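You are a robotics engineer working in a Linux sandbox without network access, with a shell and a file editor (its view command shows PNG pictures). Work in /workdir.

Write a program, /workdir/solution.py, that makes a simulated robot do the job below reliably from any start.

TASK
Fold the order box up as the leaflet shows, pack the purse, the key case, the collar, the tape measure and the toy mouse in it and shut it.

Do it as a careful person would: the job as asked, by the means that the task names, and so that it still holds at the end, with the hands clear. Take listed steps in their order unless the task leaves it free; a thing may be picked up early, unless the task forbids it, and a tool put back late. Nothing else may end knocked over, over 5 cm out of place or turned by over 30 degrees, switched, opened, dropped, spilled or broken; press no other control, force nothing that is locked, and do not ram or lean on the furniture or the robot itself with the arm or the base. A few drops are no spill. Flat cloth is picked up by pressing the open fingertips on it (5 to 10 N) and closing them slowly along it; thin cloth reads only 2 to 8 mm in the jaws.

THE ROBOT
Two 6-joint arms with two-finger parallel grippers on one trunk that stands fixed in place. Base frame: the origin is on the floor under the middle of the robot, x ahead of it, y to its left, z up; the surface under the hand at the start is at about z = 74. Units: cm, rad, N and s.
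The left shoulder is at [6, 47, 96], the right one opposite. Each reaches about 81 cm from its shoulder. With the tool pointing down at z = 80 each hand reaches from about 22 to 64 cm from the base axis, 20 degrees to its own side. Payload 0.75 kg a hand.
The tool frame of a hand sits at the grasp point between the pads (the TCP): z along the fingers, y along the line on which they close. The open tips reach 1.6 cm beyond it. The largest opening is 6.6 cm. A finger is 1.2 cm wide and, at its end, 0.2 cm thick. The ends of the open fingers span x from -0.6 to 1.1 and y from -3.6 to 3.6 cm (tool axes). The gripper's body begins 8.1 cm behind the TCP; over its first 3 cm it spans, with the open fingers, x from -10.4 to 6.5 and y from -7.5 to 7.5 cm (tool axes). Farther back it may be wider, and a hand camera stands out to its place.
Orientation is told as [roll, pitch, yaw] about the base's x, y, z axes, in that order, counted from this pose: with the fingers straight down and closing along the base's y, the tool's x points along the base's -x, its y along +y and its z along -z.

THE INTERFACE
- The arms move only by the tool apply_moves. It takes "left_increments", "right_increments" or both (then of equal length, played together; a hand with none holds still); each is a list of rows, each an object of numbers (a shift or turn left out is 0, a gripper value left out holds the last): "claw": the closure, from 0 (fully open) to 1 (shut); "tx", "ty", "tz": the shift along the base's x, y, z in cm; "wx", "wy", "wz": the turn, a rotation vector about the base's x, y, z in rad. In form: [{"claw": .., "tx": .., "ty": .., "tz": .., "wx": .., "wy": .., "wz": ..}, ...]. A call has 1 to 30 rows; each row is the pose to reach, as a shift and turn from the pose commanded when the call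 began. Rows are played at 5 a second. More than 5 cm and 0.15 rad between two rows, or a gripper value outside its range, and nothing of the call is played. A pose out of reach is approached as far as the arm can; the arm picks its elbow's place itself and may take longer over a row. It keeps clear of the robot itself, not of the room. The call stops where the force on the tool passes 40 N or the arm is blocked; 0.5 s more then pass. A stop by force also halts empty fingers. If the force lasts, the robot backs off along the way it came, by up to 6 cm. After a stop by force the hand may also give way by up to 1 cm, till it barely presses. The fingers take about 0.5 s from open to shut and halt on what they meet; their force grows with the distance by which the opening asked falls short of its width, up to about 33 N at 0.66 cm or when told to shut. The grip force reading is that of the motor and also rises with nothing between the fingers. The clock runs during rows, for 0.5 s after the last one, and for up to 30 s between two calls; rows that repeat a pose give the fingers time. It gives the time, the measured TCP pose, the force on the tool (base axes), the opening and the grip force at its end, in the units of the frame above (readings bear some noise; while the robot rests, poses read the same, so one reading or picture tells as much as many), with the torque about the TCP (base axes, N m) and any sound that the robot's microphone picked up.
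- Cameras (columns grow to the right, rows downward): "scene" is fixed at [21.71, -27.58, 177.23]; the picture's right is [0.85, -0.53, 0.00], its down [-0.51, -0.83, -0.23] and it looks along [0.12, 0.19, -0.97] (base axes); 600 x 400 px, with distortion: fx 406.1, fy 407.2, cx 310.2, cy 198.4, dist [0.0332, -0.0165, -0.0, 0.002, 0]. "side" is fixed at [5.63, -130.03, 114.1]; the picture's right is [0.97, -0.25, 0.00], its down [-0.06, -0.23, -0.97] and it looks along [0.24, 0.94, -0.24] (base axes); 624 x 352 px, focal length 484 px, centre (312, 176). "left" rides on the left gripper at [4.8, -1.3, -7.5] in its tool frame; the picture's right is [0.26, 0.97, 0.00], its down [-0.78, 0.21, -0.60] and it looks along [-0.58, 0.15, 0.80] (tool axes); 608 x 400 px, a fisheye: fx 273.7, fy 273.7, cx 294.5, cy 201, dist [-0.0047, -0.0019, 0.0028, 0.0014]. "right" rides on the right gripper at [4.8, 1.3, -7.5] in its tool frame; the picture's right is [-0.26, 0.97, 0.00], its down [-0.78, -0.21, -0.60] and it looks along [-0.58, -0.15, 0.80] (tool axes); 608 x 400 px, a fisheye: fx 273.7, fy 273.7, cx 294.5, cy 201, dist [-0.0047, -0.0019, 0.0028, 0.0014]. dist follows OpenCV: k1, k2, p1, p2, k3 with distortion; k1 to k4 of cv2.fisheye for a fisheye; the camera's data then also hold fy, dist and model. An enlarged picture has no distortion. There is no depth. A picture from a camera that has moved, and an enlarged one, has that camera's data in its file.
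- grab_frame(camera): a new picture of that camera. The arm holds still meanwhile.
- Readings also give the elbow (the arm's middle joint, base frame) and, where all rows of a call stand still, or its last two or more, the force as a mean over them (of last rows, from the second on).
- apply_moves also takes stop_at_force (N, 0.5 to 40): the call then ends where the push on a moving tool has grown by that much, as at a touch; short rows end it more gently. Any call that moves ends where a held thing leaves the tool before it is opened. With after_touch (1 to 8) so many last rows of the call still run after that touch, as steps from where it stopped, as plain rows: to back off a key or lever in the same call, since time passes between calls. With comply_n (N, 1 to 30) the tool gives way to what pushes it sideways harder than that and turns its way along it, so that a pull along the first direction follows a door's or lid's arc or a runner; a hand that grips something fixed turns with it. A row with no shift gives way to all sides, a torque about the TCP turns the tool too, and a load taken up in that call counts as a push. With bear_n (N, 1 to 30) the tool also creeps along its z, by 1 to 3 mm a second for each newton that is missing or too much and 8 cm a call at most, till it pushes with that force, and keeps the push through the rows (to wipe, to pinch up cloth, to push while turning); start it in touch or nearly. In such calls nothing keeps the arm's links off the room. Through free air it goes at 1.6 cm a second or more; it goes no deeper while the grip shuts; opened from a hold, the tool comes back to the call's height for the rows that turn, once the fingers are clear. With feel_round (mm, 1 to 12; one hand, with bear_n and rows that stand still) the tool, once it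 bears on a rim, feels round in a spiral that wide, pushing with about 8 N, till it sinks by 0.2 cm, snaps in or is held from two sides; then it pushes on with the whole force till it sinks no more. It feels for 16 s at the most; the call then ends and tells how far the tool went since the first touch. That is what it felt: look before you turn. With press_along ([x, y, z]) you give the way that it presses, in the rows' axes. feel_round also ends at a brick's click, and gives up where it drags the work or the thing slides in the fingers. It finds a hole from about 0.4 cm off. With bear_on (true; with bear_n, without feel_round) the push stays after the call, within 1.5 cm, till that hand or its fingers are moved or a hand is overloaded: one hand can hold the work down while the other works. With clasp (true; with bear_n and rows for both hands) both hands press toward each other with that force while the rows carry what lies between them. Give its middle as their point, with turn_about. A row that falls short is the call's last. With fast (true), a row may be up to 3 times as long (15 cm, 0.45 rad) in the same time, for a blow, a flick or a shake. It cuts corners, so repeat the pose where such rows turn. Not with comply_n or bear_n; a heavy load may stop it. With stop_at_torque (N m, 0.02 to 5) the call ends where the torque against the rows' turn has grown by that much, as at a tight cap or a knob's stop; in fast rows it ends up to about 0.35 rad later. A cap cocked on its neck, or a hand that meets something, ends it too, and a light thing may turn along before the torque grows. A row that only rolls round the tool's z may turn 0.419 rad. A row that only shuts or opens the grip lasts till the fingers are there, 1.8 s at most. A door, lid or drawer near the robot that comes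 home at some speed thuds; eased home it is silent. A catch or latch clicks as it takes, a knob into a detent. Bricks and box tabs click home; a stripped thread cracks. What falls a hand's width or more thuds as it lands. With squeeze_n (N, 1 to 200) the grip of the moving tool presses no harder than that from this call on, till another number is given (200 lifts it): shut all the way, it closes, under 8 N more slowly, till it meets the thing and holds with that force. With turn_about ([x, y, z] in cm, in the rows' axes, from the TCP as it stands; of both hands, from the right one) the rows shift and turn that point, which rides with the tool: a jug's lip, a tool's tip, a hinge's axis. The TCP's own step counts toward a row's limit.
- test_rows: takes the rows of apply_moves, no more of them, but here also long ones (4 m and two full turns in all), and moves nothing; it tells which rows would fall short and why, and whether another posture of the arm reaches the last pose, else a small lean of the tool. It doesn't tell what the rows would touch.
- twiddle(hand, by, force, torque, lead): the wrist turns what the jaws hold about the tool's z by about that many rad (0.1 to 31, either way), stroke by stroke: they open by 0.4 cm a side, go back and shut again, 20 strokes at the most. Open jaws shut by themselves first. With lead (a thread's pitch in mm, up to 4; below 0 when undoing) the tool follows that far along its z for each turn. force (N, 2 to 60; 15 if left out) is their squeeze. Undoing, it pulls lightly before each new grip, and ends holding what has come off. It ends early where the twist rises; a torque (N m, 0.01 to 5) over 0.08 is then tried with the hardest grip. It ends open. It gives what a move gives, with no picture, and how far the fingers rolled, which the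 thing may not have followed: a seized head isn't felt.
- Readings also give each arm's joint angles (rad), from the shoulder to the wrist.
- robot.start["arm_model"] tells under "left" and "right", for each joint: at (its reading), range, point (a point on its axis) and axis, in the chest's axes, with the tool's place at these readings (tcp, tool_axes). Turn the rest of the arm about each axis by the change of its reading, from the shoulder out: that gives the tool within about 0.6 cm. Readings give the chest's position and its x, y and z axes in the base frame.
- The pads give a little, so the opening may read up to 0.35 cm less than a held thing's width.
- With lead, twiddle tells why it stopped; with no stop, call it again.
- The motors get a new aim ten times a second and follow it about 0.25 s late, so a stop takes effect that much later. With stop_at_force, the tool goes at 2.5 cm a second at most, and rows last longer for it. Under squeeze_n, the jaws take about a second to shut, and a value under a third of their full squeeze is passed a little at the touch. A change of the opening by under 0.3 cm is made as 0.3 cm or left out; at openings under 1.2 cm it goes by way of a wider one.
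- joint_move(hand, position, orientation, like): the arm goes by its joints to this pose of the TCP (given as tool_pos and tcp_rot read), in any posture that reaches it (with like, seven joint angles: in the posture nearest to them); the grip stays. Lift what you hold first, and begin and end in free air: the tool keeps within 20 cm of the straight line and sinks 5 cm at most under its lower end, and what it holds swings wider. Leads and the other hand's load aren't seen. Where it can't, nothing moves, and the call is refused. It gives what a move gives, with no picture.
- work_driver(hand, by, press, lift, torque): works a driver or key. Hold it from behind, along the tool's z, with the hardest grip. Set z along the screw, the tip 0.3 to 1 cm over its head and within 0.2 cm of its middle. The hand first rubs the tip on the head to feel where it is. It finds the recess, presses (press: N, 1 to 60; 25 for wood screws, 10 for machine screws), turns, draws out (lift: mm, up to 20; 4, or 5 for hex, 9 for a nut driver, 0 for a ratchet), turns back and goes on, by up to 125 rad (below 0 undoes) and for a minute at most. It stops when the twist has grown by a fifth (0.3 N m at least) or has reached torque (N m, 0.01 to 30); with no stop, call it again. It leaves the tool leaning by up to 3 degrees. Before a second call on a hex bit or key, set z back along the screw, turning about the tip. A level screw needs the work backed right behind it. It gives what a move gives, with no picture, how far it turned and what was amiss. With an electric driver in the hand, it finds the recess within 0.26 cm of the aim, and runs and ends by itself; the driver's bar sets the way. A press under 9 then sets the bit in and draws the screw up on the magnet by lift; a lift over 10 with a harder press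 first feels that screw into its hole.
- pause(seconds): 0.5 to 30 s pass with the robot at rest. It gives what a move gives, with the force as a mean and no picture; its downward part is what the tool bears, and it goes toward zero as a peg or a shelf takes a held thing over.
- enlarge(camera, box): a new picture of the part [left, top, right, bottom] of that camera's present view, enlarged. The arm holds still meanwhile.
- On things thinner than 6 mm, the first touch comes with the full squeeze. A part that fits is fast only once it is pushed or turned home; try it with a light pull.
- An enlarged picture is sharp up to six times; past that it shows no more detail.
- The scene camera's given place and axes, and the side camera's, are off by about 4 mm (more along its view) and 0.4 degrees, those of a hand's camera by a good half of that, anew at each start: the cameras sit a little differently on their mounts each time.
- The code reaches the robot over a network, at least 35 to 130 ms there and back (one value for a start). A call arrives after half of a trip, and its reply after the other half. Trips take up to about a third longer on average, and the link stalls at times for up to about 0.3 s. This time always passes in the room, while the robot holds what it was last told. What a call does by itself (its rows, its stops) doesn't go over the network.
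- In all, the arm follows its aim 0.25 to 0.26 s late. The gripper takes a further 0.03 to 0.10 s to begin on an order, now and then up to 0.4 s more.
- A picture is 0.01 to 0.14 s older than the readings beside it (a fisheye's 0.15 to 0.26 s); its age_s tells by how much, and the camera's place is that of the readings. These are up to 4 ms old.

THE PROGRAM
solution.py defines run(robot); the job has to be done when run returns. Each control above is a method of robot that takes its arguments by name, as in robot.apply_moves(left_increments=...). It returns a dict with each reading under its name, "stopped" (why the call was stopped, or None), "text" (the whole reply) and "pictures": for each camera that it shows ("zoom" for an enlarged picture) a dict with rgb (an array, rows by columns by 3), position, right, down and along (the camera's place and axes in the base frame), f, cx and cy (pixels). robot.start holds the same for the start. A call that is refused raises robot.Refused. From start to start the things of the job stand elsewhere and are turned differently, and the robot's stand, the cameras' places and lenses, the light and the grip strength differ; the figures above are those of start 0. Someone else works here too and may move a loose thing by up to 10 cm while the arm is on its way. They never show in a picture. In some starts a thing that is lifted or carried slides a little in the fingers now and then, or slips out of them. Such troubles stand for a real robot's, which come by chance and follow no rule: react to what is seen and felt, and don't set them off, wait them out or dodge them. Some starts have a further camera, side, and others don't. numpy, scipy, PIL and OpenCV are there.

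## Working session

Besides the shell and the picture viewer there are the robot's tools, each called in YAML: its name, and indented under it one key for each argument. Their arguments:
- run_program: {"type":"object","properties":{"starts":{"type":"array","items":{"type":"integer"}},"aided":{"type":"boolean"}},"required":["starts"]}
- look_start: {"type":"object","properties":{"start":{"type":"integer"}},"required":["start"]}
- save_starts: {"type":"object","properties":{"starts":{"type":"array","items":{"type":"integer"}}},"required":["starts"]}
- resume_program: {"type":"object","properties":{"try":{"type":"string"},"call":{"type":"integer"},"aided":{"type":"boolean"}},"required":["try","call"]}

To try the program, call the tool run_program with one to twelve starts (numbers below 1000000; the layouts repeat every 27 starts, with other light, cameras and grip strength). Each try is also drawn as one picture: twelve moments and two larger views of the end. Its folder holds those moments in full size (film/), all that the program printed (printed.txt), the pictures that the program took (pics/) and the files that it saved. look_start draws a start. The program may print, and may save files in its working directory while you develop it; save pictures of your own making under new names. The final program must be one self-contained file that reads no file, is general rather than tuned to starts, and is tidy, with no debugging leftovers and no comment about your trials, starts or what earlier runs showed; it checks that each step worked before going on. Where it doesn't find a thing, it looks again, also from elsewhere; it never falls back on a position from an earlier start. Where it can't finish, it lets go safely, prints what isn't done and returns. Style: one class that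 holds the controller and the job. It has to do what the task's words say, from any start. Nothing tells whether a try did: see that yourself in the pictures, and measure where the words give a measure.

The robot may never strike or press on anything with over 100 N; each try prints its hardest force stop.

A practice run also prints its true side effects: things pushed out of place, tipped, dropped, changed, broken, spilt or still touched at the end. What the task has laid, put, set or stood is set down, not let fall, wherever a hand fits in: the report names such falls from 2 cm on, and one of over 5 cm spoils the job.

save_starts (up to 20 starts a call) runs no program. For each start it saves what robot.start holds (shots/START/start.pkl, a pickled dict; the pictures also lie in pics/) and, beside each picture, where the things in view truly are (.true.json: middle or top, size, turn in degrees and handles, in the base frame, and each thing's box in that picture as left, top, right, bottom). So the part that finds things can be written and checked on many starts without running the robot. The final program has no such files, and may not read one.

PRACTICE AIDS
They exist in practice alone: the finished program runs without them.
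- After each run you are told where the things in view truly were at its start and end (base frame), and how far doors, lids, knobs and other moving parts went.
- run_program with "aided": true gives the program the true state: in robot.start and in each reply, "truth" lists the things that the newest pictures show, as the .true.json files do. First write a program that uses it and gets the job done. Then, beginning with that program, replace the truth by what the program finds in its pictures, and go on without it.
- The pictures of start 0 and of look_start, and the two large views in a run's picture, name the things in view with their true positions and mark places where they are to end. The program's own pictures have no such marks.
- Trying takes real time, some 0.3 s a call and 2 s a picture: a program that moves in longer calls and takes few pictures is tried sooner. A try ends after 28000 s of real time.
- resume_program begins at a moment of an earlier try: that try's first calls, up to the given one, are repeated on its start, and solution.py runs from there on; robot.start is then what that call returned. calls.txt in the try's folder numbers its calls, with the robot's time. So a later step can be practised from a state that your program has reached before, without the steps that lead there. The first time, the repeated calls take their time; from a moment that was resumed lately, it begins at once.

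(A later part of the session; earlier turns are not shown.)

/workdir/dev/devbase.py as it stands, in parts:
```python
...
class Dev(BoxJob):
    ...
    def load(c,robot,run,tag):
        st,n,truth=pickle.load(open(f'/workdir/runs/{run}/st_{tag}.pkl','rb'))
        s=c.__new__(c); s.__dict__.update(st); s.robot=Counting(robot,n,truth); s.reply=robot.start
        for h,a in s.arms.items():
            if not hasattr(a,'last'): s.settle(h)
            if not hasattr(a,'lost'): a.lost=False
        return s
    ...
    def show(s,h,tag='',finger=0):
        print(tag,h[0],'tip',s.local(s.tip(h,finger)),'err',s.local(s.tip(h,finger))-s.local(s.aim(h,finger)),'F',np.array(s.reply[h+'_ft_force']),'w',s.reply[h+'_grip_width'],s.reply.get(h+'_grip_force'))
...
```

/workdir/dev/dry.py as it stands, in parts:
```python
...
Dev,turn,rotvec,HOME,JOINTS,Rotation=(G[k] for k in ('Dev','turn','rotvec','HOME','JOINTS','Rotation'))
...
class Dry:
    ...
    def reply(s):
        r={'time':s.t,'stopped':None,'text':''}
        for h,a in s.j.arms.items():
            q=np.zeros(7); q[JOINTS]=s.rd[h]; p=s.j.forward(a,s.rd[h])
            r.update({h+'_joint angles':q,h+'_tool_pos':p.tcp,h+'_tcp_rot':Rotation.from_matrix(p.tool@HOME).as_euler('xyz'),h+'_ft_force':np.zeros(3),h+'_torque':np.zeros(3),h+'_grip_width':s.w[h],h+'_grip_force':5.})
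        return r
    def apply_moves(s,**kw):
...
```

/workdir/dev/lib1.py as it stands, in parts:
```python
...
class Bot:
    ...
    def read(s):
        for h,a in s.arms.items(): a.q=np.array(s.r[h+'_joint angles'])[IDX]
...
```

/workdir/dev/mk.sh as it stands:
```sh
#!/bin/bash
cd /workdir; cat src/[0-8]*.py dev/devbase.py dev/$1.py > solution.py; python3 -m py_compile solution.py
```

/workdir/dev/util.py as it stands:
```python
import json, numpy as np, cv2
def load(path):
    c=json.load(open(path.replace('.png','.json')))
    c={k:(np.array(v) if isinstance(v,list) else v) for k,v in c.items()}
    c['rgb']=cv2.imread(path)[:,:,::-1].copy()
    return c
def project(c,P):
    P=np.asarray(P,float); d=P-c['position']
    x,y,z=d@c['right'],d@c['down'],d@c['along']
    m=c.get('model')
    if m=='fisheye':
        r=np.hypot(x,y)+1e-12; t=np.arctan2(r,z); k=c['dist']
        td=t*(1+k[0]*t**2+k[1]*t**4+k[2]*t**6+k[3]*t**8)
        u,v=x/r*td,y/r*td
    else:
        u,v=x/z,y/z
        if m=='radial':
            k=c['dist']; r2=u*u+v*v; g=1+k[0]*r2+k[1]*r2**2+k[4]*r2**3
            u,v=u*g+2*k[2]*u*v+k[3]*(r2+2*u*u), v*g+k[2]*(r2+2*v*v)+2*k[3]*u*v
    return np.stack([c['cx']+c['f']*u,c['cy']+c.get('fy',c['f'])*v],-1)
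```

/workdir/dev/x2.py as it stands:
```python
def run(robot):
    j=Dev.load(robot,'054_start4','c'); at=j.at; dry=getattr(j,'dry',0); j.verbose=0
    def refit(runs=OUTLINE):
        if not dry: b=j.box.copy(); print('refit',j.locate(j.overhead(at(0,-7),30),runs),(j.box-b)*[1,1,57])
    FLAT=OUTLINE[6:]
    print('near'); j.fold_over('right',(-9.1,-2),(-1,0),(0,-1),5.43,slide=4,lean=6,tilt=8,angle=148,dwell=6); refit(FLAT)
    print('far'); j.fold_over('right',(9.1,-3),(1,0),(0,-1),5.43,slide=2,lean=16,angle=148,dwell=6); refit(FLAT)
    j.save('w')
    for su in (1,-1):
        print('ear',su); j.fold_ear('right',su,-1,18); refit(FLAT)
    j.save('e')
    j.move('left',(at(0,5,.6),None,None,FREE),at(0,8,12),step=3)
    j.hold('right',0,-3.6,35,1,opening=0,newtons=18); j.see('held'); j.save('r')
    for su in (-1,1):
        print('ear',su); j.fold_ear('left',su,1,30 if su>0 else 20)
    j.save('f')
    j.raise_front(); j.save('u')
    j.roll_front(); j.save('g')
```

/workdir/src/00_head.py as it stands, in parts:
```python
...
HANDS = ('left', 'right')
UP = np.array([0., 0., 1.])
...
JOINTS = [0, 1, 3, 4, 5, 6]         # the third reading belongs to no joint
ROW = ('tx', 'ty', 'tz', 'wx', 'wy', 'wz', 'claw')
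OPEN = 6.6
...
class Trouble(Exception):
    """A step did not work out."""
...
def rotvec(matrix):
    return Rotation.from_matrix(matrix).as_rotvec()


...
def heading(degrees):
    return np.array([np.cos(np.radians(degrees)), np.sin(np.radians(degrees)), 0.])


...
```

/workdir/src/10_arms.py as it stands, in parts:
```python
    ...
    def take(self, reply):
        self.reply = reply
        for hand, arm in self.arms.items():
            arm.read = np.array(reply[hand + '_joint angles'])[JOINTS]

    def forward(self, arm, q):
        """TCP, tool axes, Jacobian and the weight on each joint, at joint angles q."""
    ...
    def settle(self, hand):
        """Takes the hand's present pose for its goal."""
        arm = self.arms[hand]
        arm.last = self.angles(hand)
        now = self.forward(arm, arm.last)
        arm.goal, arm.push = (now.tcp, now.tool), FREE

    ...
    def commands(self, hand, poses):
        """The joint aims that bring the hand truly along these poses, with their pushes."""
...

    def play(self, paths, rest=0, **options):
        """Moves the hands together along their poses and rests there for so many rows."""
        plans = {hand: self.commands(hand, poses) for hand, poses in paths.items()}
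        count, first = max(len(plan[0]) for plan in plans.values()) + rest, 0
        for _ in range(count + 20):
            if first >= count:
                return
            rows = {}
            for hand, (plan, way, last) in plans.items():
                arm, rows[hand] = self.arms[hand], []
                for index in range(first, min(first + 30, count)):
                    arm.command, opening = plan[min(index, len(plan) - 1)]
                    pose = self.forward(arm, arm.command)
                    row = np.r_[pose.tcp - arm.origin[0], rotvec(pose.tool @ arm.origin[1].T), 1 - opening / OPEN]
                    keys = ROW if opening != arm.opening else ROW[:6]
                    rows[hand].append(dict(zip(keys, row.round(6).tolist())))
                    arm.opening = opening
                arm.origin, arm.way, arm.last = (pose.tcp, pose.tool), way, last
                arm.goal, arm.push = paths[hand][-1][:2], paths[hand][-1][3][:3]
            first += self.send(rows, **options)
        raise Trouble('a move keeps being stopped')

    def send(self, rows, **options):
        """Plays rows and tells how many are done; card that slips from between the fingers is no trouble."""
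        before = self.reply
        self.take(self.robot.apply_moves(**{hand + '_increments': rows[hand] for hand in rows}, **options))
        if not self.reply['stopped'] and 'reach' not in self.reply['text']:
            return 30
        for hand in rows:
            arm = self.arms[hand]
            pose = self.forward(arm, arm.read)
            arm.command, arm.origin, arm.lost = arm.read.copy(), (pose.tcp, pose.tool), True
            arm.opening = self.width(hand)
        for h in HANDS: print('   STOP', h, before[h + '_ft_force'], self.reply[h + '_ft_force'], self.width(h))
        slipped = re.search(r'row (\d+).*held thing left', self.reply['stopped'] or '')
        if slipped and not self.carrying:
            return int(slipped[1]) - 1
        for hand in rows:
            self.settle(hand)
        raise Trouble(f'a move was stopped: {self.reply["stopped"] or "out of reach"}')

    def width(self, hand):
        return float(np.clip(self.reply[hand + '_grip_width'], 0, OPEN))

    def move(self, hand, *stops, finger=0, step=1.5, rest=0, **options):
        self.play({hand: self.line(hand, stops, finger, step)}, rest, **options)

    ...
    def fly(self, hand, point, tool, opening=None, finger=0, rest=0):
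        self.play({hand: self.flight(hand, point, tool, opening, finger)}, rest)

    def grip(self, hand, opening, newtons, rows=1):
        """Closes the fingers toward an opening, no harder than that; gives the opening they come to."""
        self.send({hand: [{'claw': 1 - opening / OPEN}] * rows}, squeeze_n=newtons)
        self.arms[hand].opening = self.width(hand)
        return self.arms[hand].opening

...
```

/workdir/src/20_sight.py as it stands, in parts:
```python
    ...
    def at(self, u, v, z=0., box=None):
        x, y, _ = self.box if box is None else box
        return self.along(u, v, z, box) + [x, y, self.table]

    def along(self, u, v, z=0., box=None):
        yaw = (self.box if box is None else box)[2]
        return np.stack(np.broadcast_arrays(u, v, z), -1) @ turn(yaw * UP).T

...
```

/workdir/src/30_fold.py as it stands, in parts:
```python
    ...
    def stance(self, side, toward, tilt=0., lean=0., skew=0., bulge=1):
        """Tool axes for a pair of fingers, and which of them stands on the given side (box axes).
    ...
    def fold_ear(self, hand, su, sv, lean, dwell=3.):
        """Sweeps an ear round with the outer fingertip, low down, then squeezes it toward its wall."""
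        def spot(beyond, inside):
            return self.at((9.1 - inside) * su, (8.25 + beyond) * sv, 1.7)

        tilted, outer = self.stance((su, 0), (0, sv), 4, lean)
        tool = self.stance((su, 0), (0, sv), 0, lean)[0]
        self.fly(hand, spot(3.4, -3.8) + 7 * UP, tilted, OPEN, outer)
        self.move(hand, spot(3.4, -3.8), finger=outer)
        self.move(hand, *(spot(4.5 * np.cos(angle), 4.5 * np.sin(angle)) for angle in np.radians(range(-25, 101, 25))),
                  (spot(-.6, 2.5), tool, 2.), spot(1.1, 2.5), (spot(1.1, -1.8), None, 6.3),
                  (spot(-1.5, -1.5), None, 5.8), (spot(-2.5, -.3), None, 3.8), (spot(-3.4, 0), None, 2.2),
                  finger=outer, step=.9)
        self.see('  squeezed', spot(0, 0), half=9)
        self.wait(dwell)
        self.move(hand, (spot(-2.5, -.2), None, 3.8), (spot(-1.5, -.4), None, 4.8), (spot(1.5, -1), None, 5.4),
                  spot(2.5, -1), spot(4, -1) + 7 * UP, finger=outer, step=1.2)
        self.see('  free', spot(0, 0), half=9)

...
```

```bash
cd /workdir && head -8 runs/057_start4/printed.txt | cut -c1-200; python3 - <<'EOF'
p='src/10_arms.py'; s=open(p).read()
i=s.index('    def play('); k=s.index('    def width(')
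s=s[:i]+'''    def play(self, paths, rest=0, **options):
        """Moves the hands together along their poses and rests there for so many rows."""
        plans = {}
        for hand, poses in paths.items():
            arm = self.arms[hand]
            plans[hand], arm.way, arm.last = self.commands(hand, poses)
            arm.goal, arm.push = poses[-1][:2], poses[-1][3][:3]
        count, first, slips = max(map(len, plans.values())) + rest, 0, 0
        while first < count:
            standing = {hand: [(arm.command, None)] for hand, arm in self.arms.items()}
            rows = {hand: self.rows(hand, [plan[min(k, len(plan) - 1)] for k in range(first, min(first + 30, count))])
                    for hand, plan in plans.items()}
            stop = self.send(rows, **options)
            if not stop:
                first += 30
                continue
            # Card that touches both fingers passes for a held thing, and the robot stops when it lets go.
            slip, slips = re.search(r'row (\\d+).*held thing left', stop), slips + 1
            if not slip or self.carrying or slips > 6:
                for hand in HANDS:
                    self.settle(hand)
                raise Trouble(f'a move was stopped: {stop}')
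            first, plans = first + int(slip[1]) - 1, {**standing, **plans}

    def rows(self, hand, plan):
        """The rows of one call for these joint aims and openings."""
        arm, rows = self.arms[hand], []
        for arm.command, opening in plan:
            pose = self.forward(arm, arm.command)
            row = np.r_[pose.tcp - arm.origin[0], rotvec(pose.tool @ arm.origin[1].T)]
            rows.append(dict(zip(ROW, row.round(6).tolist())))
            if opening not in (None, arm.opening):
                rows[-1]['claw'], arm.opening = float(np.clip(1 - opening / OPEN, 0, 1)), opening
        arm.origin = pose.tcp, pose.tool
        return rows

    def send(self, rows, **options):
        """Plays rows; if they fail, it tells why, and both hands' aims are then where they stand."""
        try:
            self.take(self.robot.apply_moves(**{hand + '_increments': rows[hand] for hand in rows}, **options))
            stop = self.reply['stopped'] or ('out of reach' if 'out of reach' in self.reply['text'] else None)
        except self.robot.Refused as refusal:
            stop = str(refusal)
        if stop:
            for hand, arm in self.arms.items():
                pose = self.forward(arm, arm.read)
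                arm.command, arm.origin, arm.lost = arm.read.copy(), (pose.tcp, pose.tool), True
                arm.opening = self.width(hand)
        return stop

'''+s[k:]
open(p,'w').write(s)
p='src/00_head.py'; s=open(p).read()
s=s.replace("'wx', 'wy', 'wz', 'claw')","'wx', 'wy', 'wz')")
open(p,'w').write(s)
p='src/30_fold.py'; s=open(p).read()
s=s.replace('''        self.fly(hand, spot(3.4, -3.8) + 7 * UP, tilted, OPEN, outer)
        self.move(hand, spot(3.4, -3.8), finger=outer)
''','''        self.fly(hand, spot(2.8, -4.3) + 7 * UP, tilted, OPEN, outer)
        self.move(hand, spot(2.8, -4.3), finger=outer)
''')
s=s.replace('''spot(1.1, 2.5), (spot(1.1, -1.8), None, 6.3),
                  (spot(-1.5, -1.5), None, 5.8), (spot(-2.5, -.3), None, 3.8), (spot(-3.4, 0), None, 2.2),
                  finger=outer, step=.9)''','''spot(1.1, 2.5), finger=outer, step=.9)
        self.move(hand, (spot(1.1, -1.8), None, 6.3), (spot(-1.5, -1.5), None, 5.8), (spot(-2.5, -.3), None, 3.8),
                  (spot(-3.4, 0), None, 2.2), finger=outer, step=.9)''')
open(p,'w').write(s)
p='dev/x2.py'; s=open(p).read()
s=s.replace('tilt=8,angle=148,dwell=6','tilt=8,angle=149,dwell=18').replace('angle=148,dwell=6','angle=149,dwell=29')
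open(p,'w').write(s)
EOF
dev/mk.sh x2; python3 dev/dry.py 2>&1 | grep "!!\|dry\|Error\|Trouble"
```

```text
near
  tip angle 147 r 4.2 push 7.0
  over [40.6, -7.4, 74.1] 1 0 RFE-23 RBE-23 LF13 RS148 LS13 IW12 RLW15 LLW12
  free [40.6, -7.4, 74.1] 1 0 RFE-12 RBE-12 LF13 RS88 LS13 IW12 RLW15 LLW12
refit True [0.24 0.01 0.72]
far
  tip angle 148 r 4.3 push 7.0
  over [40.5, -7.4, 74.1] 1 0 RFE-12 LFE-18 RBE-12 LBE-18 LF13 RS88 LS147 IW12 RLW15 LLW12
dry end t= 180.79999999999998
```

resume_program:
  try: "054_start4"
  call: 204
  aided: true

```text
start 4: the program ran to its end; ended at 545 s after 78 calls; force stops 0; side effects: order box is still touched; picture: runs/058_start4/film.png
truly, at the start (base frame, cm): order box middle [42.6, -7.2, 74.1], turned 177.0 degrees; purse middle [69.6, 16.9, 74.9], turned -94.0 degrees; order box inside top [42.6, -7.3, 74.2], turned 177.0 degrees; key case middle [57.1, 29.5, 74.9], turned 137.0 degrees; collar middle [30.9, 17.4, 74.8], turned 144.0 degrees; tape measure middle [48.4, 18.5, 74.8], turned -140.0 degrees; toy mouse middle [58.8, 14.4, 74.9], turned -17.0 degrees; brass paw type middle [33.8, 30.0, 75.1], turned -90.0 degrees; brass e type middle [41.8, 30.0, 75.1], turned -90.0 degrees; brass h type middle [33.8, 35.5, 75.1], turned -90.0 degrees; brass s type middle [49.8, 30.0, 75.1], turned -90.0 degrees; order box right side middle [30.8, -6.6, 74.1], turned to 0.0 degrees (shut 90.0, open 0.0); thumb nut middle [33.8, 44.0, 74.8], turned -90.0 degrees; order box right front ear middle [31.4, 4.5, 74.1], turned to -0.0 degrees (shut 90.0, open 0.0); order box front wall middle [43.2, 4.0, 74.1], turned to -0.0 degrees (shut 90.0, open 0.0); order box wall top middle [43.3, 6.9, 74.1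], turned to -0.0 degrees (shut 90.0, open 0.0)
truly, at the end (base frame, cm): order box middle [40.8, -7.7, 74.1], turned -180.0 degrees; purse middle [69.6, 16.9, 74.9], turned -94.0 degrees; order box inside top [40.8, -7.8, 74.2], turned -180.0 degrees; key case middle [57.1, 29.5, 74.9], turned 137.0 degrees; collar middle [30.9, 17.4, 74.8], turned 144.0 degrees; tape measure middle [48.4, 18.5, 74.8], turned -140.0 degrees; toy mouse middle [58.8, 14.4, 74.9], turned -17.0 degrees; order box inner wall middle [40.8, 2.0, 80.5], turned to 35.2 degrees (shut 90.0, open 0.0); order box back wall middle [40.9, -18.8, 74.1], turned to 0.1 degrees (shut 90.0, open 0.0); order box left back ear middle [47.1, -16.0, 76.8], turned to 87.9 degrees (shut 90.0, open 0.0); order box right back ear middle [34.6, -16.1, 76.8], turned to 85.3 degrees (shut 90.0, open 0.0); order box wall top middle [40.8, 4.1, 78.6], turned to 53.6 degrees (shut 90.0, open 0.0); order box front wall middle [40.8, 2.5, 76.2], turned to 51.2 degrees (shut 90.0, open 0.0); order box left side middle [49.9, -7.6, 76.8], turned to 90.0 degrees (shut 90.0, open 0.0); order box right side middle [31.7, -7.7, 76.8], turned to 90.0 degrees (shut 90.0, open 0.0); order box right front ear middle [34.6, 0.6, 76.8], turned to 88.7 degrees (shut 90.0, open 0.0)
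truly, parts that move: order box right side turns from 90 (shut) to 0 (open) degrees: 0 at the start, 0 to 150.8 on the way, 90 at the end; order box right front ear turns from 90 (shut) to 0 (open) degrees: -0 at the start, -30.9 to 157 on the way, 88.7 at the end; order box front wall turns from 90 (shut) to 0 (open) degrees: -0 at the start, -0 to 90.5 on the way, 51.2 at the end; order box wall top turns from 90 (shut) to 0 (open) degrees: -0 at the start, -0 to 98.5 on the way, 53.6 at the end; order box inner wall turns from 90 (shut) to 0 (open) degrees: 11.7 at the start, 11.7 to 69.7 on the way, 35.2 at the end; order box left front ear turns from 90 (shut) to 0 (open) degrees: 0.2 at the start, -60.8 to 153.8 on the way, 89.6 at the end; order box left side turns from 90 (shut) to 0 (open) degrees: 12.6 at the start, 12.6 to 158 on the way, 90 at the end; order box right back ear turns from 90 (shut) to 0 (open) degrees: 0.1 at the start, -30.8 to 149.8 on the way, 85.3 at the end
 angle 148 r 4.2 push 8.0
  over [40.6, -7.4, 74.1] 1 0 RFE-25 RBE-25 LF13 RS148 LS13 IW12 RLW15 LLW12
  free [40.6, -7.4, 74.1] 1 0 RFE-14 RBE-14 LF13 RS90 LS13 IW12 RLW15 LLW12
refit True [0.29 0.03 0.86]
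far
  tip angle 148 r 4.3 push 7.0
  over [40.6, -7.4, 74.1] 1 0 RFE-14 LFE-19 RBE-14 LBE-18 LF13 RS90 LS147 IW12 RLW15 LLW12
  free [40.4, -7.4, 74.1] 0 0 RFE-14 LFE-32 RBE-14 LBE-32 LF13 RS90 LS94 IW12 RLW15 LLW12
refit True [ 0.05 -0.03 -1.39]
SAVED w call 223 t 430.3
ear 1
  squeezed [40.4, -7.4, 74.1] 0 0 RFE-14 LFE-32 RBE-14 LBE154 LF13 RS90 LS89 IW12 RLW15 LLW12
  free [40.4, -7.4, 74.1] 0 0 RFE-14 LFE-32 RBE-14 LBE88 LF13 RS90 LS89 IW12 RLW15 LLW12
refit True [-0.09  0.02  0.26]
ear -1
  squeezed [40.6, -7.3, 74.1] 1 0 RFE-14 LFE-32 RBE149 LBE88 LF13 RS93 LS89 IW12 RLW15 LLW12
  free [40.6, -7.3, 74.1] 1 0 RFE-14 LFE-32 RBE85 LBE88 LF13 RS89 LS89 IW12 RLW15 LLW12
refit True [0.11 0.15 0.67]
SAVED e call 241 t 468.4
held [40.8, -7.5, 74.1] 0 0 RFE-14 LFE-32 RBE85 LBE88 LF13 RS89 LS89 IW12 RLW15 LLW12
SAVED r call 246 t 475.7
ear -1
  squeezed [40.8, -7.6, 74.1] 0 0 RFE157 LFE-32 RBE85 LBE88 LF13 RS91 LS89 IW12 RLW15 LLW12
  free [40.8, -7.6, 74.1] 0 0 RFE89 LFE-32 RBE85 LBE88 LF13 RS88 LS89 IW12 RLW15 LLW12
ear 1
  squeezed [40.8, -7.6, 74.1] 0 0 RFE89 LFE154 RBE85 LBE88 LF13 RS88 LS91 IW12 RLW15 LLW12
  free [40.8, -7.6, 74.1] 0 0 RFE89 LFE88 RBE85 LBE88 LF13 RS88 LS90 IW12 RLW15 LLW12
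SAVED f call 262 t 513.6
  up [40.8, -7.6, 74.1] 0 0 RFE89 LFE90 RBE85 LBE88 LF13 RS88 LS90 WT8 FW90 IW23 RLW15 LLW12
  free [40.8, -7.6, 74.1] 0 0 RFE89 LFE88 RBE85 LBE88 LF13 RS88 LS90 FW48 IW14 RLW15 LLW12
SAVED u call 269 t 529.0
  over [40.8, -7.6, 74.1] 0 0 RFE91 LFE90 RBE85 LBE88 LF13 RS88 LS90 WT44 FW90 IW36 RLW15 LLW12
   l tip [-0.09  4.65  6.7 ] err [-0.09  0.15 -0.4 ] F [-8.8 15.7  2.6] w 5.32 0.1
  down [40.8, -7.6, 74.1] 0 0 RFE92 LFE90 RBE85 LBE88 LF13 RS88 LS90 WT81 FW90 IW36 RLW15 LLW12
   l tip [-0.13  4.61  3.89] err [-0.13  0.21 -0.41] F [-9.1 15.4  2.7] w 4.42 0.1
  nearly [40.8, -7.6, 74.1] 0 0 RFE90 LFE90 RBE85 LBE88 LF13 RS88 LS90 WT98 FW89 IW65 RLW15 LLW12
   l tip [0.26 7.37 2.4 ] err [ 0.26 -0.13  0.8 ] F [  8.9 -15.5  -0.7] w 1.5 13.9
  pinched l tip [0.24 8.02 2.36] err [ 0.24 -0.18  0.76] F [ 4.9 -7.9 -2.3] w 1.4 31.9
  pinched [40.8, -7.7, 74.1] 0 0 RFE90 LFE90 RBE85 LBE88 LF13 RS88 LS90 WT95 FW89 IW70 RLW15 LLW12
  free [40.8, -7.7, 74.1] 0 0 RFE89 LFE90 RBE85 LBE88 LF13 RS90 LS90 WT54 FW51 IW35 RLW15 LLW12
SAVED g call 282 t 544.8
```

```bash
cd /workdir && python3 - <<'EOF'
import json,glob,numpy as np
d=json.load(open(glob.glob('shots/4/pics/*scene.true.json')[0]))
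d=d if isinstance(d,list) else d.get('things',d)
for t in d:
    if 'order' in t['name']: print({k:v for k,v in t.items() if k not in('box',)})
EOF
python3 dev/mont.py 058 3 1 -5: film/11*
```

```text
{'name': 'order box', 'centre': [42.6, -7.2, 74.1], 'size': [18.2, 16.9, 0.2], 'yaw': 177.0, 'tilt': 0, 'foot_top_z': [74.0, 74.2]}
{'name': 'order box inside', 'top': [42.6, -7.3, 74.2], 'size': [15.6, 13.6], 'yaw': 177.0}
{'name': 'order box right side', 'centre': [30.8, -6.6, 74.1], 'moves': 'turns', 'axis': [0.05, 1.0, 0.0], 'pivot': [33.5, -6.7, 74.1], 'now': 0.0, 'shut_open': [90.0, 0.0]}
{'name': 'order box right front ear', 'centre': [31.4, 4.5, 74.1], 'handles': [[32.0, 6.8, 74.1]], 'moves': 'turns', 'axis': [1.0, -0.05, 0.0], 'pivot': [31.2, 1.6, 74.1], 'now': -0.0, 'shut_open': [90.0, 0.0]}
{'name': 'order box front wall', 'centre': [43.2, 4.0, 74.1], 'moves': 'turns', 'axis': [1.0, -0.05, 0.0], 'pivot': [43.1, 1.2, 74.1], 'now': -0.0, 'shut_open': [90.0, 0.0]}
{'name': 'order box wall top', 'centre': [43.3, 6.9, 74.1], 'moves': 'turns', 'axis': [1.0, -0.05, 0.0], 'pivot': [43.3, 6.6, 74.1], 'now': -0.0, 'shut_open': [90.0, 0.0]}
/workdir/runs/058_start4 6
```

View /workdir/dev/v.png

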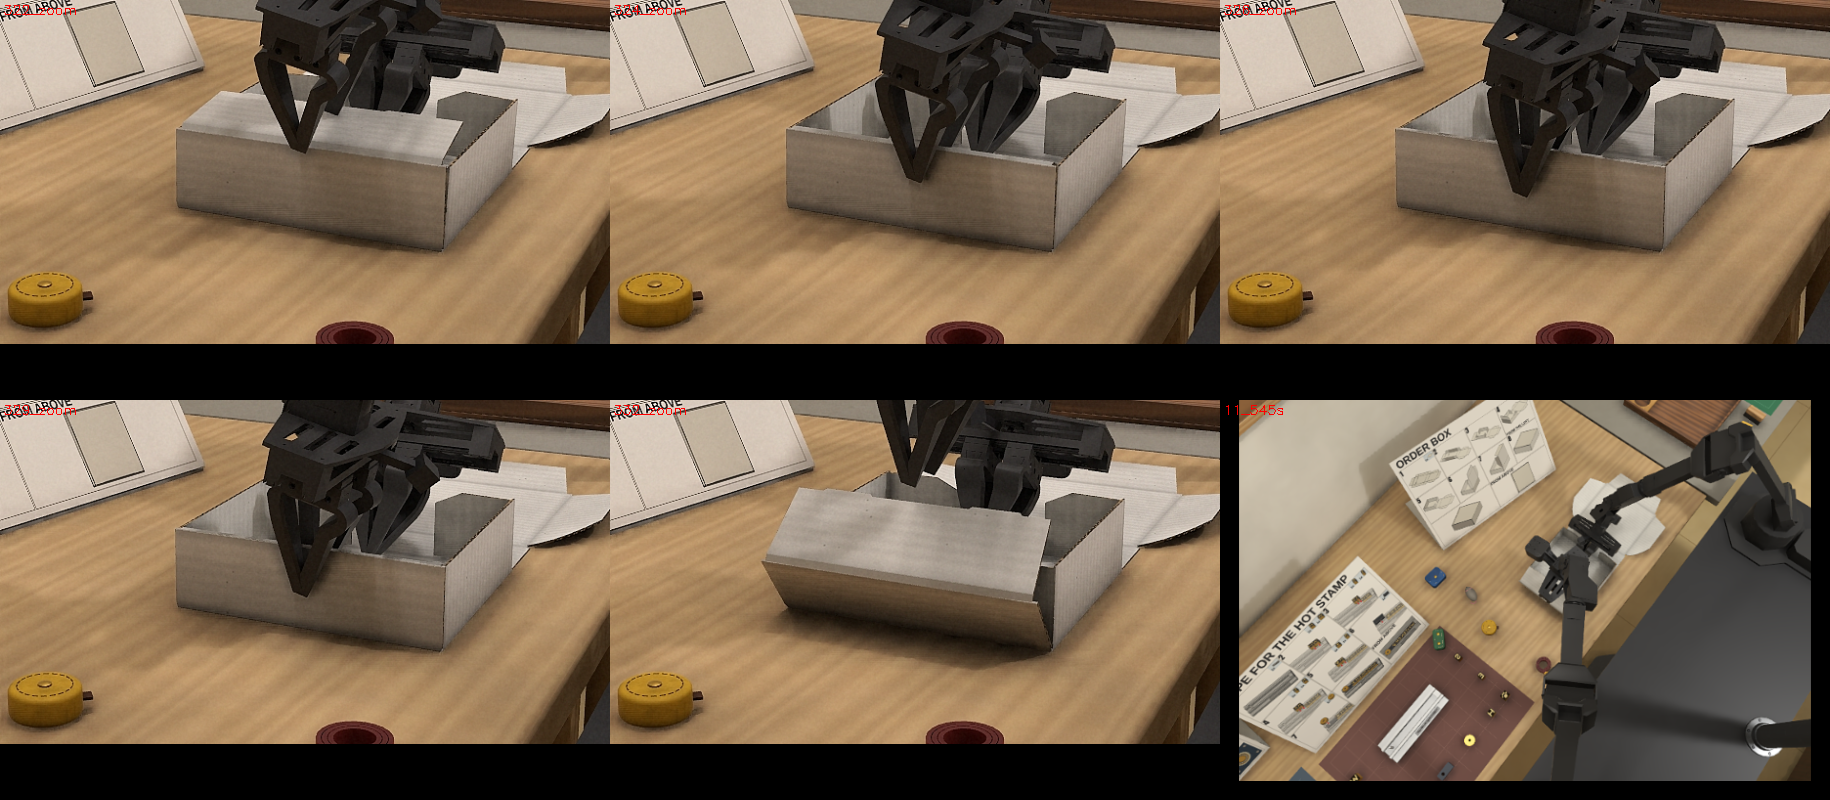

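```bash
cd /workdir && cat > dev/x3.py <<'EOF'
def run(robot):
    j=Dev.load(robot,'058_start4','u'); at=j.at; dry=getattr(j,'dry',0); j.verbose=0; h='left'; lean=14
    def tool(tilt): return j.stance((0, 1), (-1, 0), tilt, lean, 0, -1)[0]
    def stop(v, z, tilt, opening, newtons=0., degrees=0.): return at(0, v, z), tool(tilt), opening, newtons * j.along(0, *heading(degrees)[:2])
    inner = -j.stance((0, 1), (-1, 0), 0, 0, 0, -1)[1]
    def look(tag):
        if dry: return
        j.robot.grab_frame(camera='right'); T=j.robot.truth
        print(tag,[T['order box '+n]['now'] for n in('front wall','wall top','inner wall')],end=' '); j.show(h,'',inner)
    j.fly(h, at(0, 17.5, 8), tool(12), 5.4, inner)
    j.move(h, at(0, 14, 8), at(0, 10.5, 9.2), stop(6.4, 9.7, 12, 5.6), stop(4.9, 8.7, 12, 5.6), stop(4.0, 7.2, 11, 5.6), finger=inner, step=.9); look('over')
    j.move(h, stop(3.8, 5.6, 10, 5.2), stop(4.2, 4.2, 6, 4.5), finger=inner, step=.7); look('down')
    j.move(h, stop(5.0, 2.6, 3, 3.7,4,270), stop(6.0, 1.5, 0, 2.6,4,270),finger=inner, step=.5); look('more')
    j.move(h, stop(6.2, .5, 0, 2.4,8,270),finger=inner, step=.4,rest=1); look('low')
    j.move(h, stop(6.2, .5, 0, 2.4,0,270),finger=inner); 
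    j.move(h, stop(7.0, .6, 0, 1.55),finger=inner, step=.3,rest=2); look('close')
    j.move(h, stop(7.9, .6, 0, .6),finger=inner, step=.3,rest=2); look('close')
    j.grip(h,0,200); look('pinch')
    j.move(h, (at(0,8.2,1.2),None,None),rest=2); look('lift')
    j.move(h, (at(0,8.2,.4),None,None),rest=2); look('press')
    j.grip(h, 3, 200); j.move(h, at(0, 8.2, 10)); look('free')
EOF
dev/mk.sh x3; python3 dev/dry.py 2>&1 | grep "!!\|dry\|Error\|Trouble"
```

```text
dry end t= 22.8
```

resume_program:
  try: "058_start4"
  call: 269
  aided: true

```text
start 4: the program ran to its end; ended at 556 s after 23 calls; force stops 0; side effects: order box is still touched; picture: runs/059_start4/film.png
truly, at the start (base frame, cm): order box middle [42.6, -7.2, 74.1], turned 177.0 degrees; purse middle [69.6, 16.9, 74.9], turned -94.0 degrees; order box inside top [42.6, -7.3, 74.2], turned 177.0 degrees; key case middle [57.1, 29.5, 74.9], turned 137.0 degrees; collar middle [30.9, 17.4, 74.8], turned 144.0 degrees; tape measure middle [48.4, 18.5, 74.8], turned -140.0 degrees; toy mouse middle [58.8, 14.4, 74.9], turned -17.0 degrees; brass paw type middle [33.8, 30.0, 75.1], turned -90.0 degrees; brass e type middle [41.8, 30.0, 75.1], turned -90.0 degrees; brass h type middle [33.8, 35.5, 75.1], turned -90.0 degrees; brass s type middle [49.8, 30.0, 75.1], turned -90.0 degrees; order box right side middle [30.8, -6.6, 74.1], turned to 0.0 degrees (shut 90.0, open 0.0); thumb nut middle [33.8, 44.0, 74.8], turned -90.0 degrees; order box right front ear middle [31.4, 4.5, 74.1], turned to -0.0 degrees (shut 90.0, open 0.0); order box front wall middle [43.2, 4.0, 74.1], turned to -0.0 degrees (shut 90.0, open 0.0); order box wall top middle [43.3, 6.9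, 74.1], turned to -0.0 degrees (shut 90.0, open 0.0)
truly, at the end (base frame, cm): order box middle [40.8, -7.7, 74.1], turned -180.0 degrees; purse middle [69.6, 16.9, 74.9], turned -94.0 degrees; order box inside top [40.8, -7.8, 74.2], turned -180.0 degrees; key case middle [57.1, 29.5, 74.9], turned 137.0 degrees; collar middle [30.9, 17.4, 74.8], turned 144.0 degrees; tape measure middle [48.4, 18.5, 74.8], turned -140.0 degrees; toy mouse middle [58.8, 14.4, 74.9], turned -17.0 degrees; order box wall top middle [40.8, 0.6, 79.5], turned to 81.2 degrees (shut 90.0, open 0.0); order box back wall middle [40.9, -18.8, 74.1], turned to 0.2 degrees (shut 90.0, open 0.0); order box left back ear middle [47.1, -16.0, 76.8], turned to 87.8 degrees (shut 90.0, open 0.0); order box right back ear middle [34.6, -16.2, 76.8], turned to 85.2 degrees (shut 90.0, open 0.0); order box inner wall middle [40.8, 0.3, 76.9], turned to 98.0 degrees (shut 90.0, open 0.0); order box front wall middle [40.8, 0.8, 76.8], turned to 89.6 degrees (shut 90.0, open 0.0); order box left side middle [49.9, -7.6, 76.8], turned to 90.0 degrees (shut 90.0, open 0.0); order box right side middle [31.7, -7.7, 76.8], turned to 90.1 degrees (shut 90.0, open 0.0); order box left front ear middle [46.9, 0.6, 76.8], turned to 89.6 degrees (shut 90.0, open 0.0)
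truly, parts that move: order box right side turns from 90 (shut) to 0 (open) degrees: 0 at the start, 0 to 150.8 on the way, 90.1 at the end; order box right front ear turns from 90 (shut) to 0 (open) degrees: -0 at the start, -30.9 to 157 on the way, 89.6 at the end; order box front wall turns from 90 (shut) to 0 (open) degrees: -0 at the start, -0 to 90.5 on the way, 89.6 at the end; order box wall top turns from 90 (shut) to 0 (open) degrees: -0 at the start, -0 to 101.5 on the way, 81.2 at the end; order box inner wall turns from 90 (shut) to 0 (open) degrees: 11.7 at the start, 11.7 to 105.9 on the way, 98 at the end; order box left front ear turns from 90 (shut) to 0 (open) degrees: 0.2 at the start, -60.8 to 153.8 on the way, 89.6 at the end; order box left side turns from 90 (shut) to 0 (open) degrees: 12.6 at the start, 12.6 to 158 on the way, 90 at the end; order box right back ear turns from 90 (shut) to 0 (open) degrees: 0.1 at the start, -30.8 to 149.8 on the way, 85.2 at the end
over [90.5, 38.5, 36.0]  l tip [0.17 4.12 7.3 ] err [0.17 0.12 0.1 ] F [-9.3 15.1  2.3] w 5.61 0.0
down [90.5, 72.2, 36.5]  l tip [0.25 4.31 4.49] err [0.25 0.11 0.29] F [-9.2 18.   5.6] w 4.52 1.0
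more [90.4, 101.5, 55.8]  l tip [0.11 6.2  1.3 ] err [ 0.11  0.2  -0.2 ] F [-8.  14.3  5.7] w 2.45 3.0
low [90.4, 101.4, 59.6]  l tip [-0.09  6.39  0.33] err [-0.09  0.19 -0.17] F [ 4.7 -8.4 15. ] w 2.35 0.0
close [89.1, 86.2, 82.1]  l tip [0.01 7.09 0.5 ] err [ 0.01  0.09 -0.1 ] F [ 11.1 -17.3  -0.7] w 1.67 7.5
close [89.7, 73.0, 105.9]  l tip [0.08 8.03 0.35] err [ 0.08  0.13 -0.25] F [ 11.4 -18.4  -0.1] w 0.71 4.6
pinch [89.7, 80.5, 100.0]  l tip [0.09 8.07 0.44] err [ 0.09  0.13 -0.16] F [  6.4 -10.4  -3.1] w 0.52 31.7
lift [89.7, 80.7, 99.8]  l tip [-0.07  8.14  0.42] err [-0.07  0.2  -0.78] F [  6.5 -11.4  -7.5] w 0.52 31.8
press [90.0, 80.5, 100.0]  l tip [-0.06  8.12  0.53] err [-0.06  0.18  0.13] F [-8.1 11.2  9. ] w 0.52 32.0
free [89.6, 81.1, 98.0]  l tip [0.17 6.78 9.9 ] err [ 0.17  0.08 -0.1 ] F [ 0.3  1.6 -6.8] w 3.02 0.0
```

```bash
cd /workdir && python3 dev/mont.py 059 3 1 -8:-2
```

```text
/workdir/runs/059_start4 6
```

View /workdir/dev/v.png

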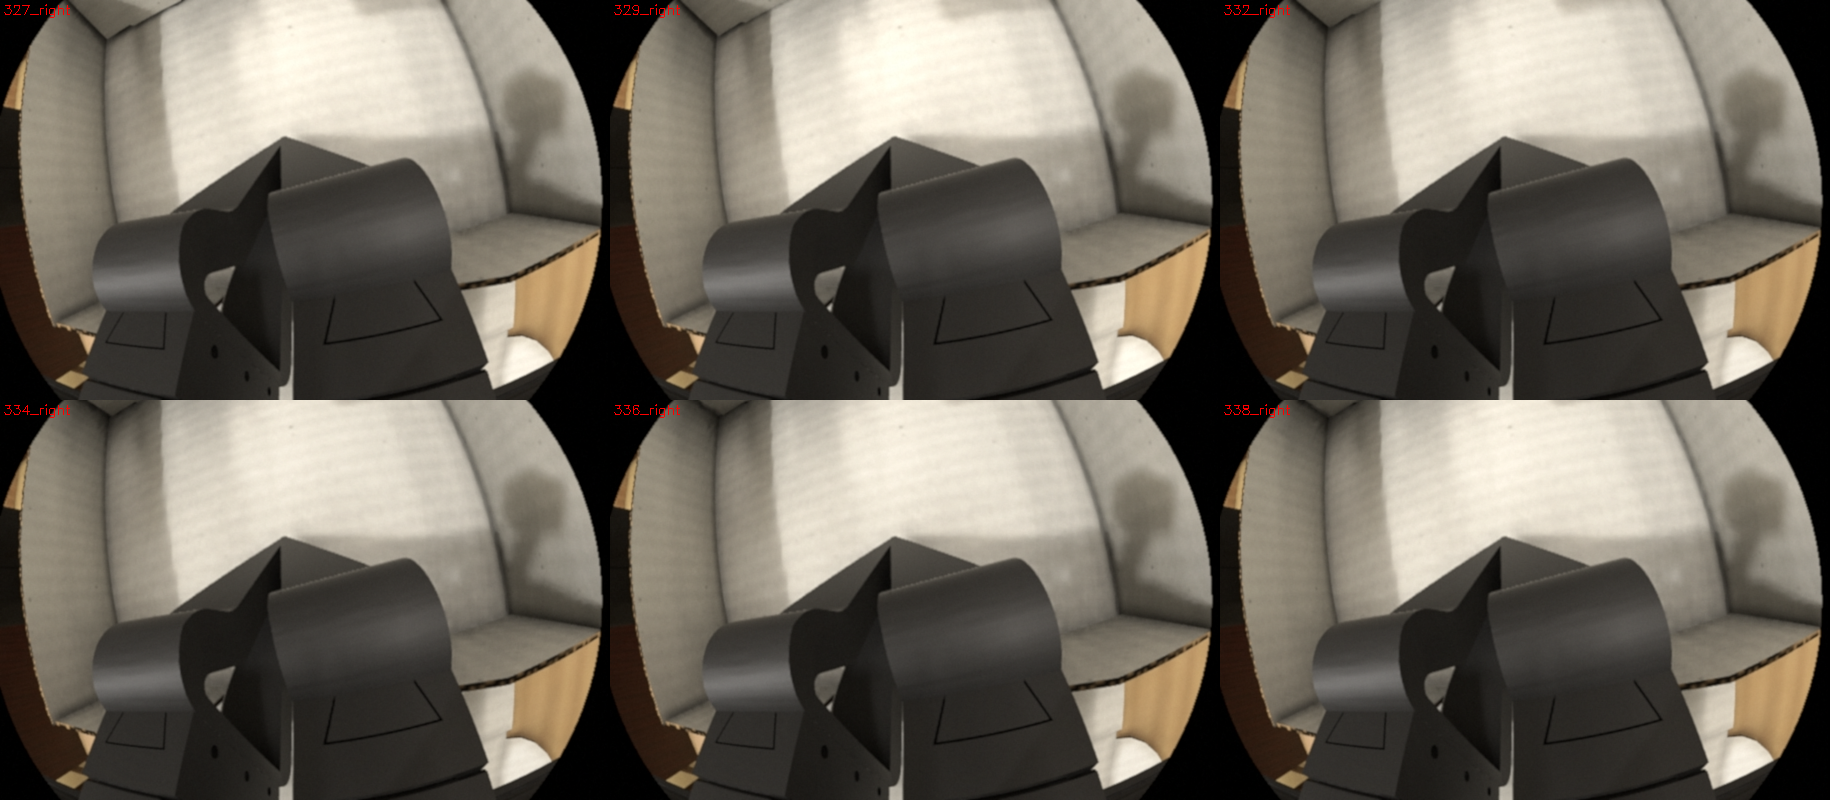

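```bash
cd /workdir && cat dev/lay.py; python3 dev/lay.py
```

```text
import json,glob,numpy as np,cv2,sys
sys.path.insert(0,'dev')
from util import *
tiles=[]
for s in range(27):
    T={}
    for f in glob.glob(f'shots/{s}/pics/*.true.json'):
        j=json.load(open(f))
        for t in (j if isinstance(j,list) else j.get('things',[])): T[t['name']]=t
    c=load(f'shots/{s}/pics/000_scene.png')
    k=2.6; ys=np.arange(55,-70,-1/k); xs=np.arange(85,10,-1/k)
    P=np.stack(np.broadcast_arrays(xs[:,None],ys[None,:],74.),-1); uv=project(c,P).astype('f4')
    im=cv2.remap(c['rgb'][:,:,::-1],uv[...,0],uv[...,1],cv2.INTER_LINEAR)
    px=lambda p:(int((55-p[1])*k),int((85-p[0])*k))
    for n,col in (('purse',(255,0,0)),('key case',(0,255,0)),('collar',(0,0,255)),('tape measure',(0,255,255)),('toy mouse',(255,0,255))):
        if n in T: cv2.circle(im,px(T[n]['centre']),8,col,1)
    cv2.drawMarker(im,px((38,0)),(0,0,255),cv2.MARKER_CROSS,10)
    cv2.putText(im,str(s),(3,14),0,0.5,(0,0,255),2); tiles.append(im)
tiles+= [tiles[0]*0]*3
cv2.imwrite('dev/v.png',np.vstack([np.hstack(tiles[i:i+5]) for i in range(0,30,5)]))
```

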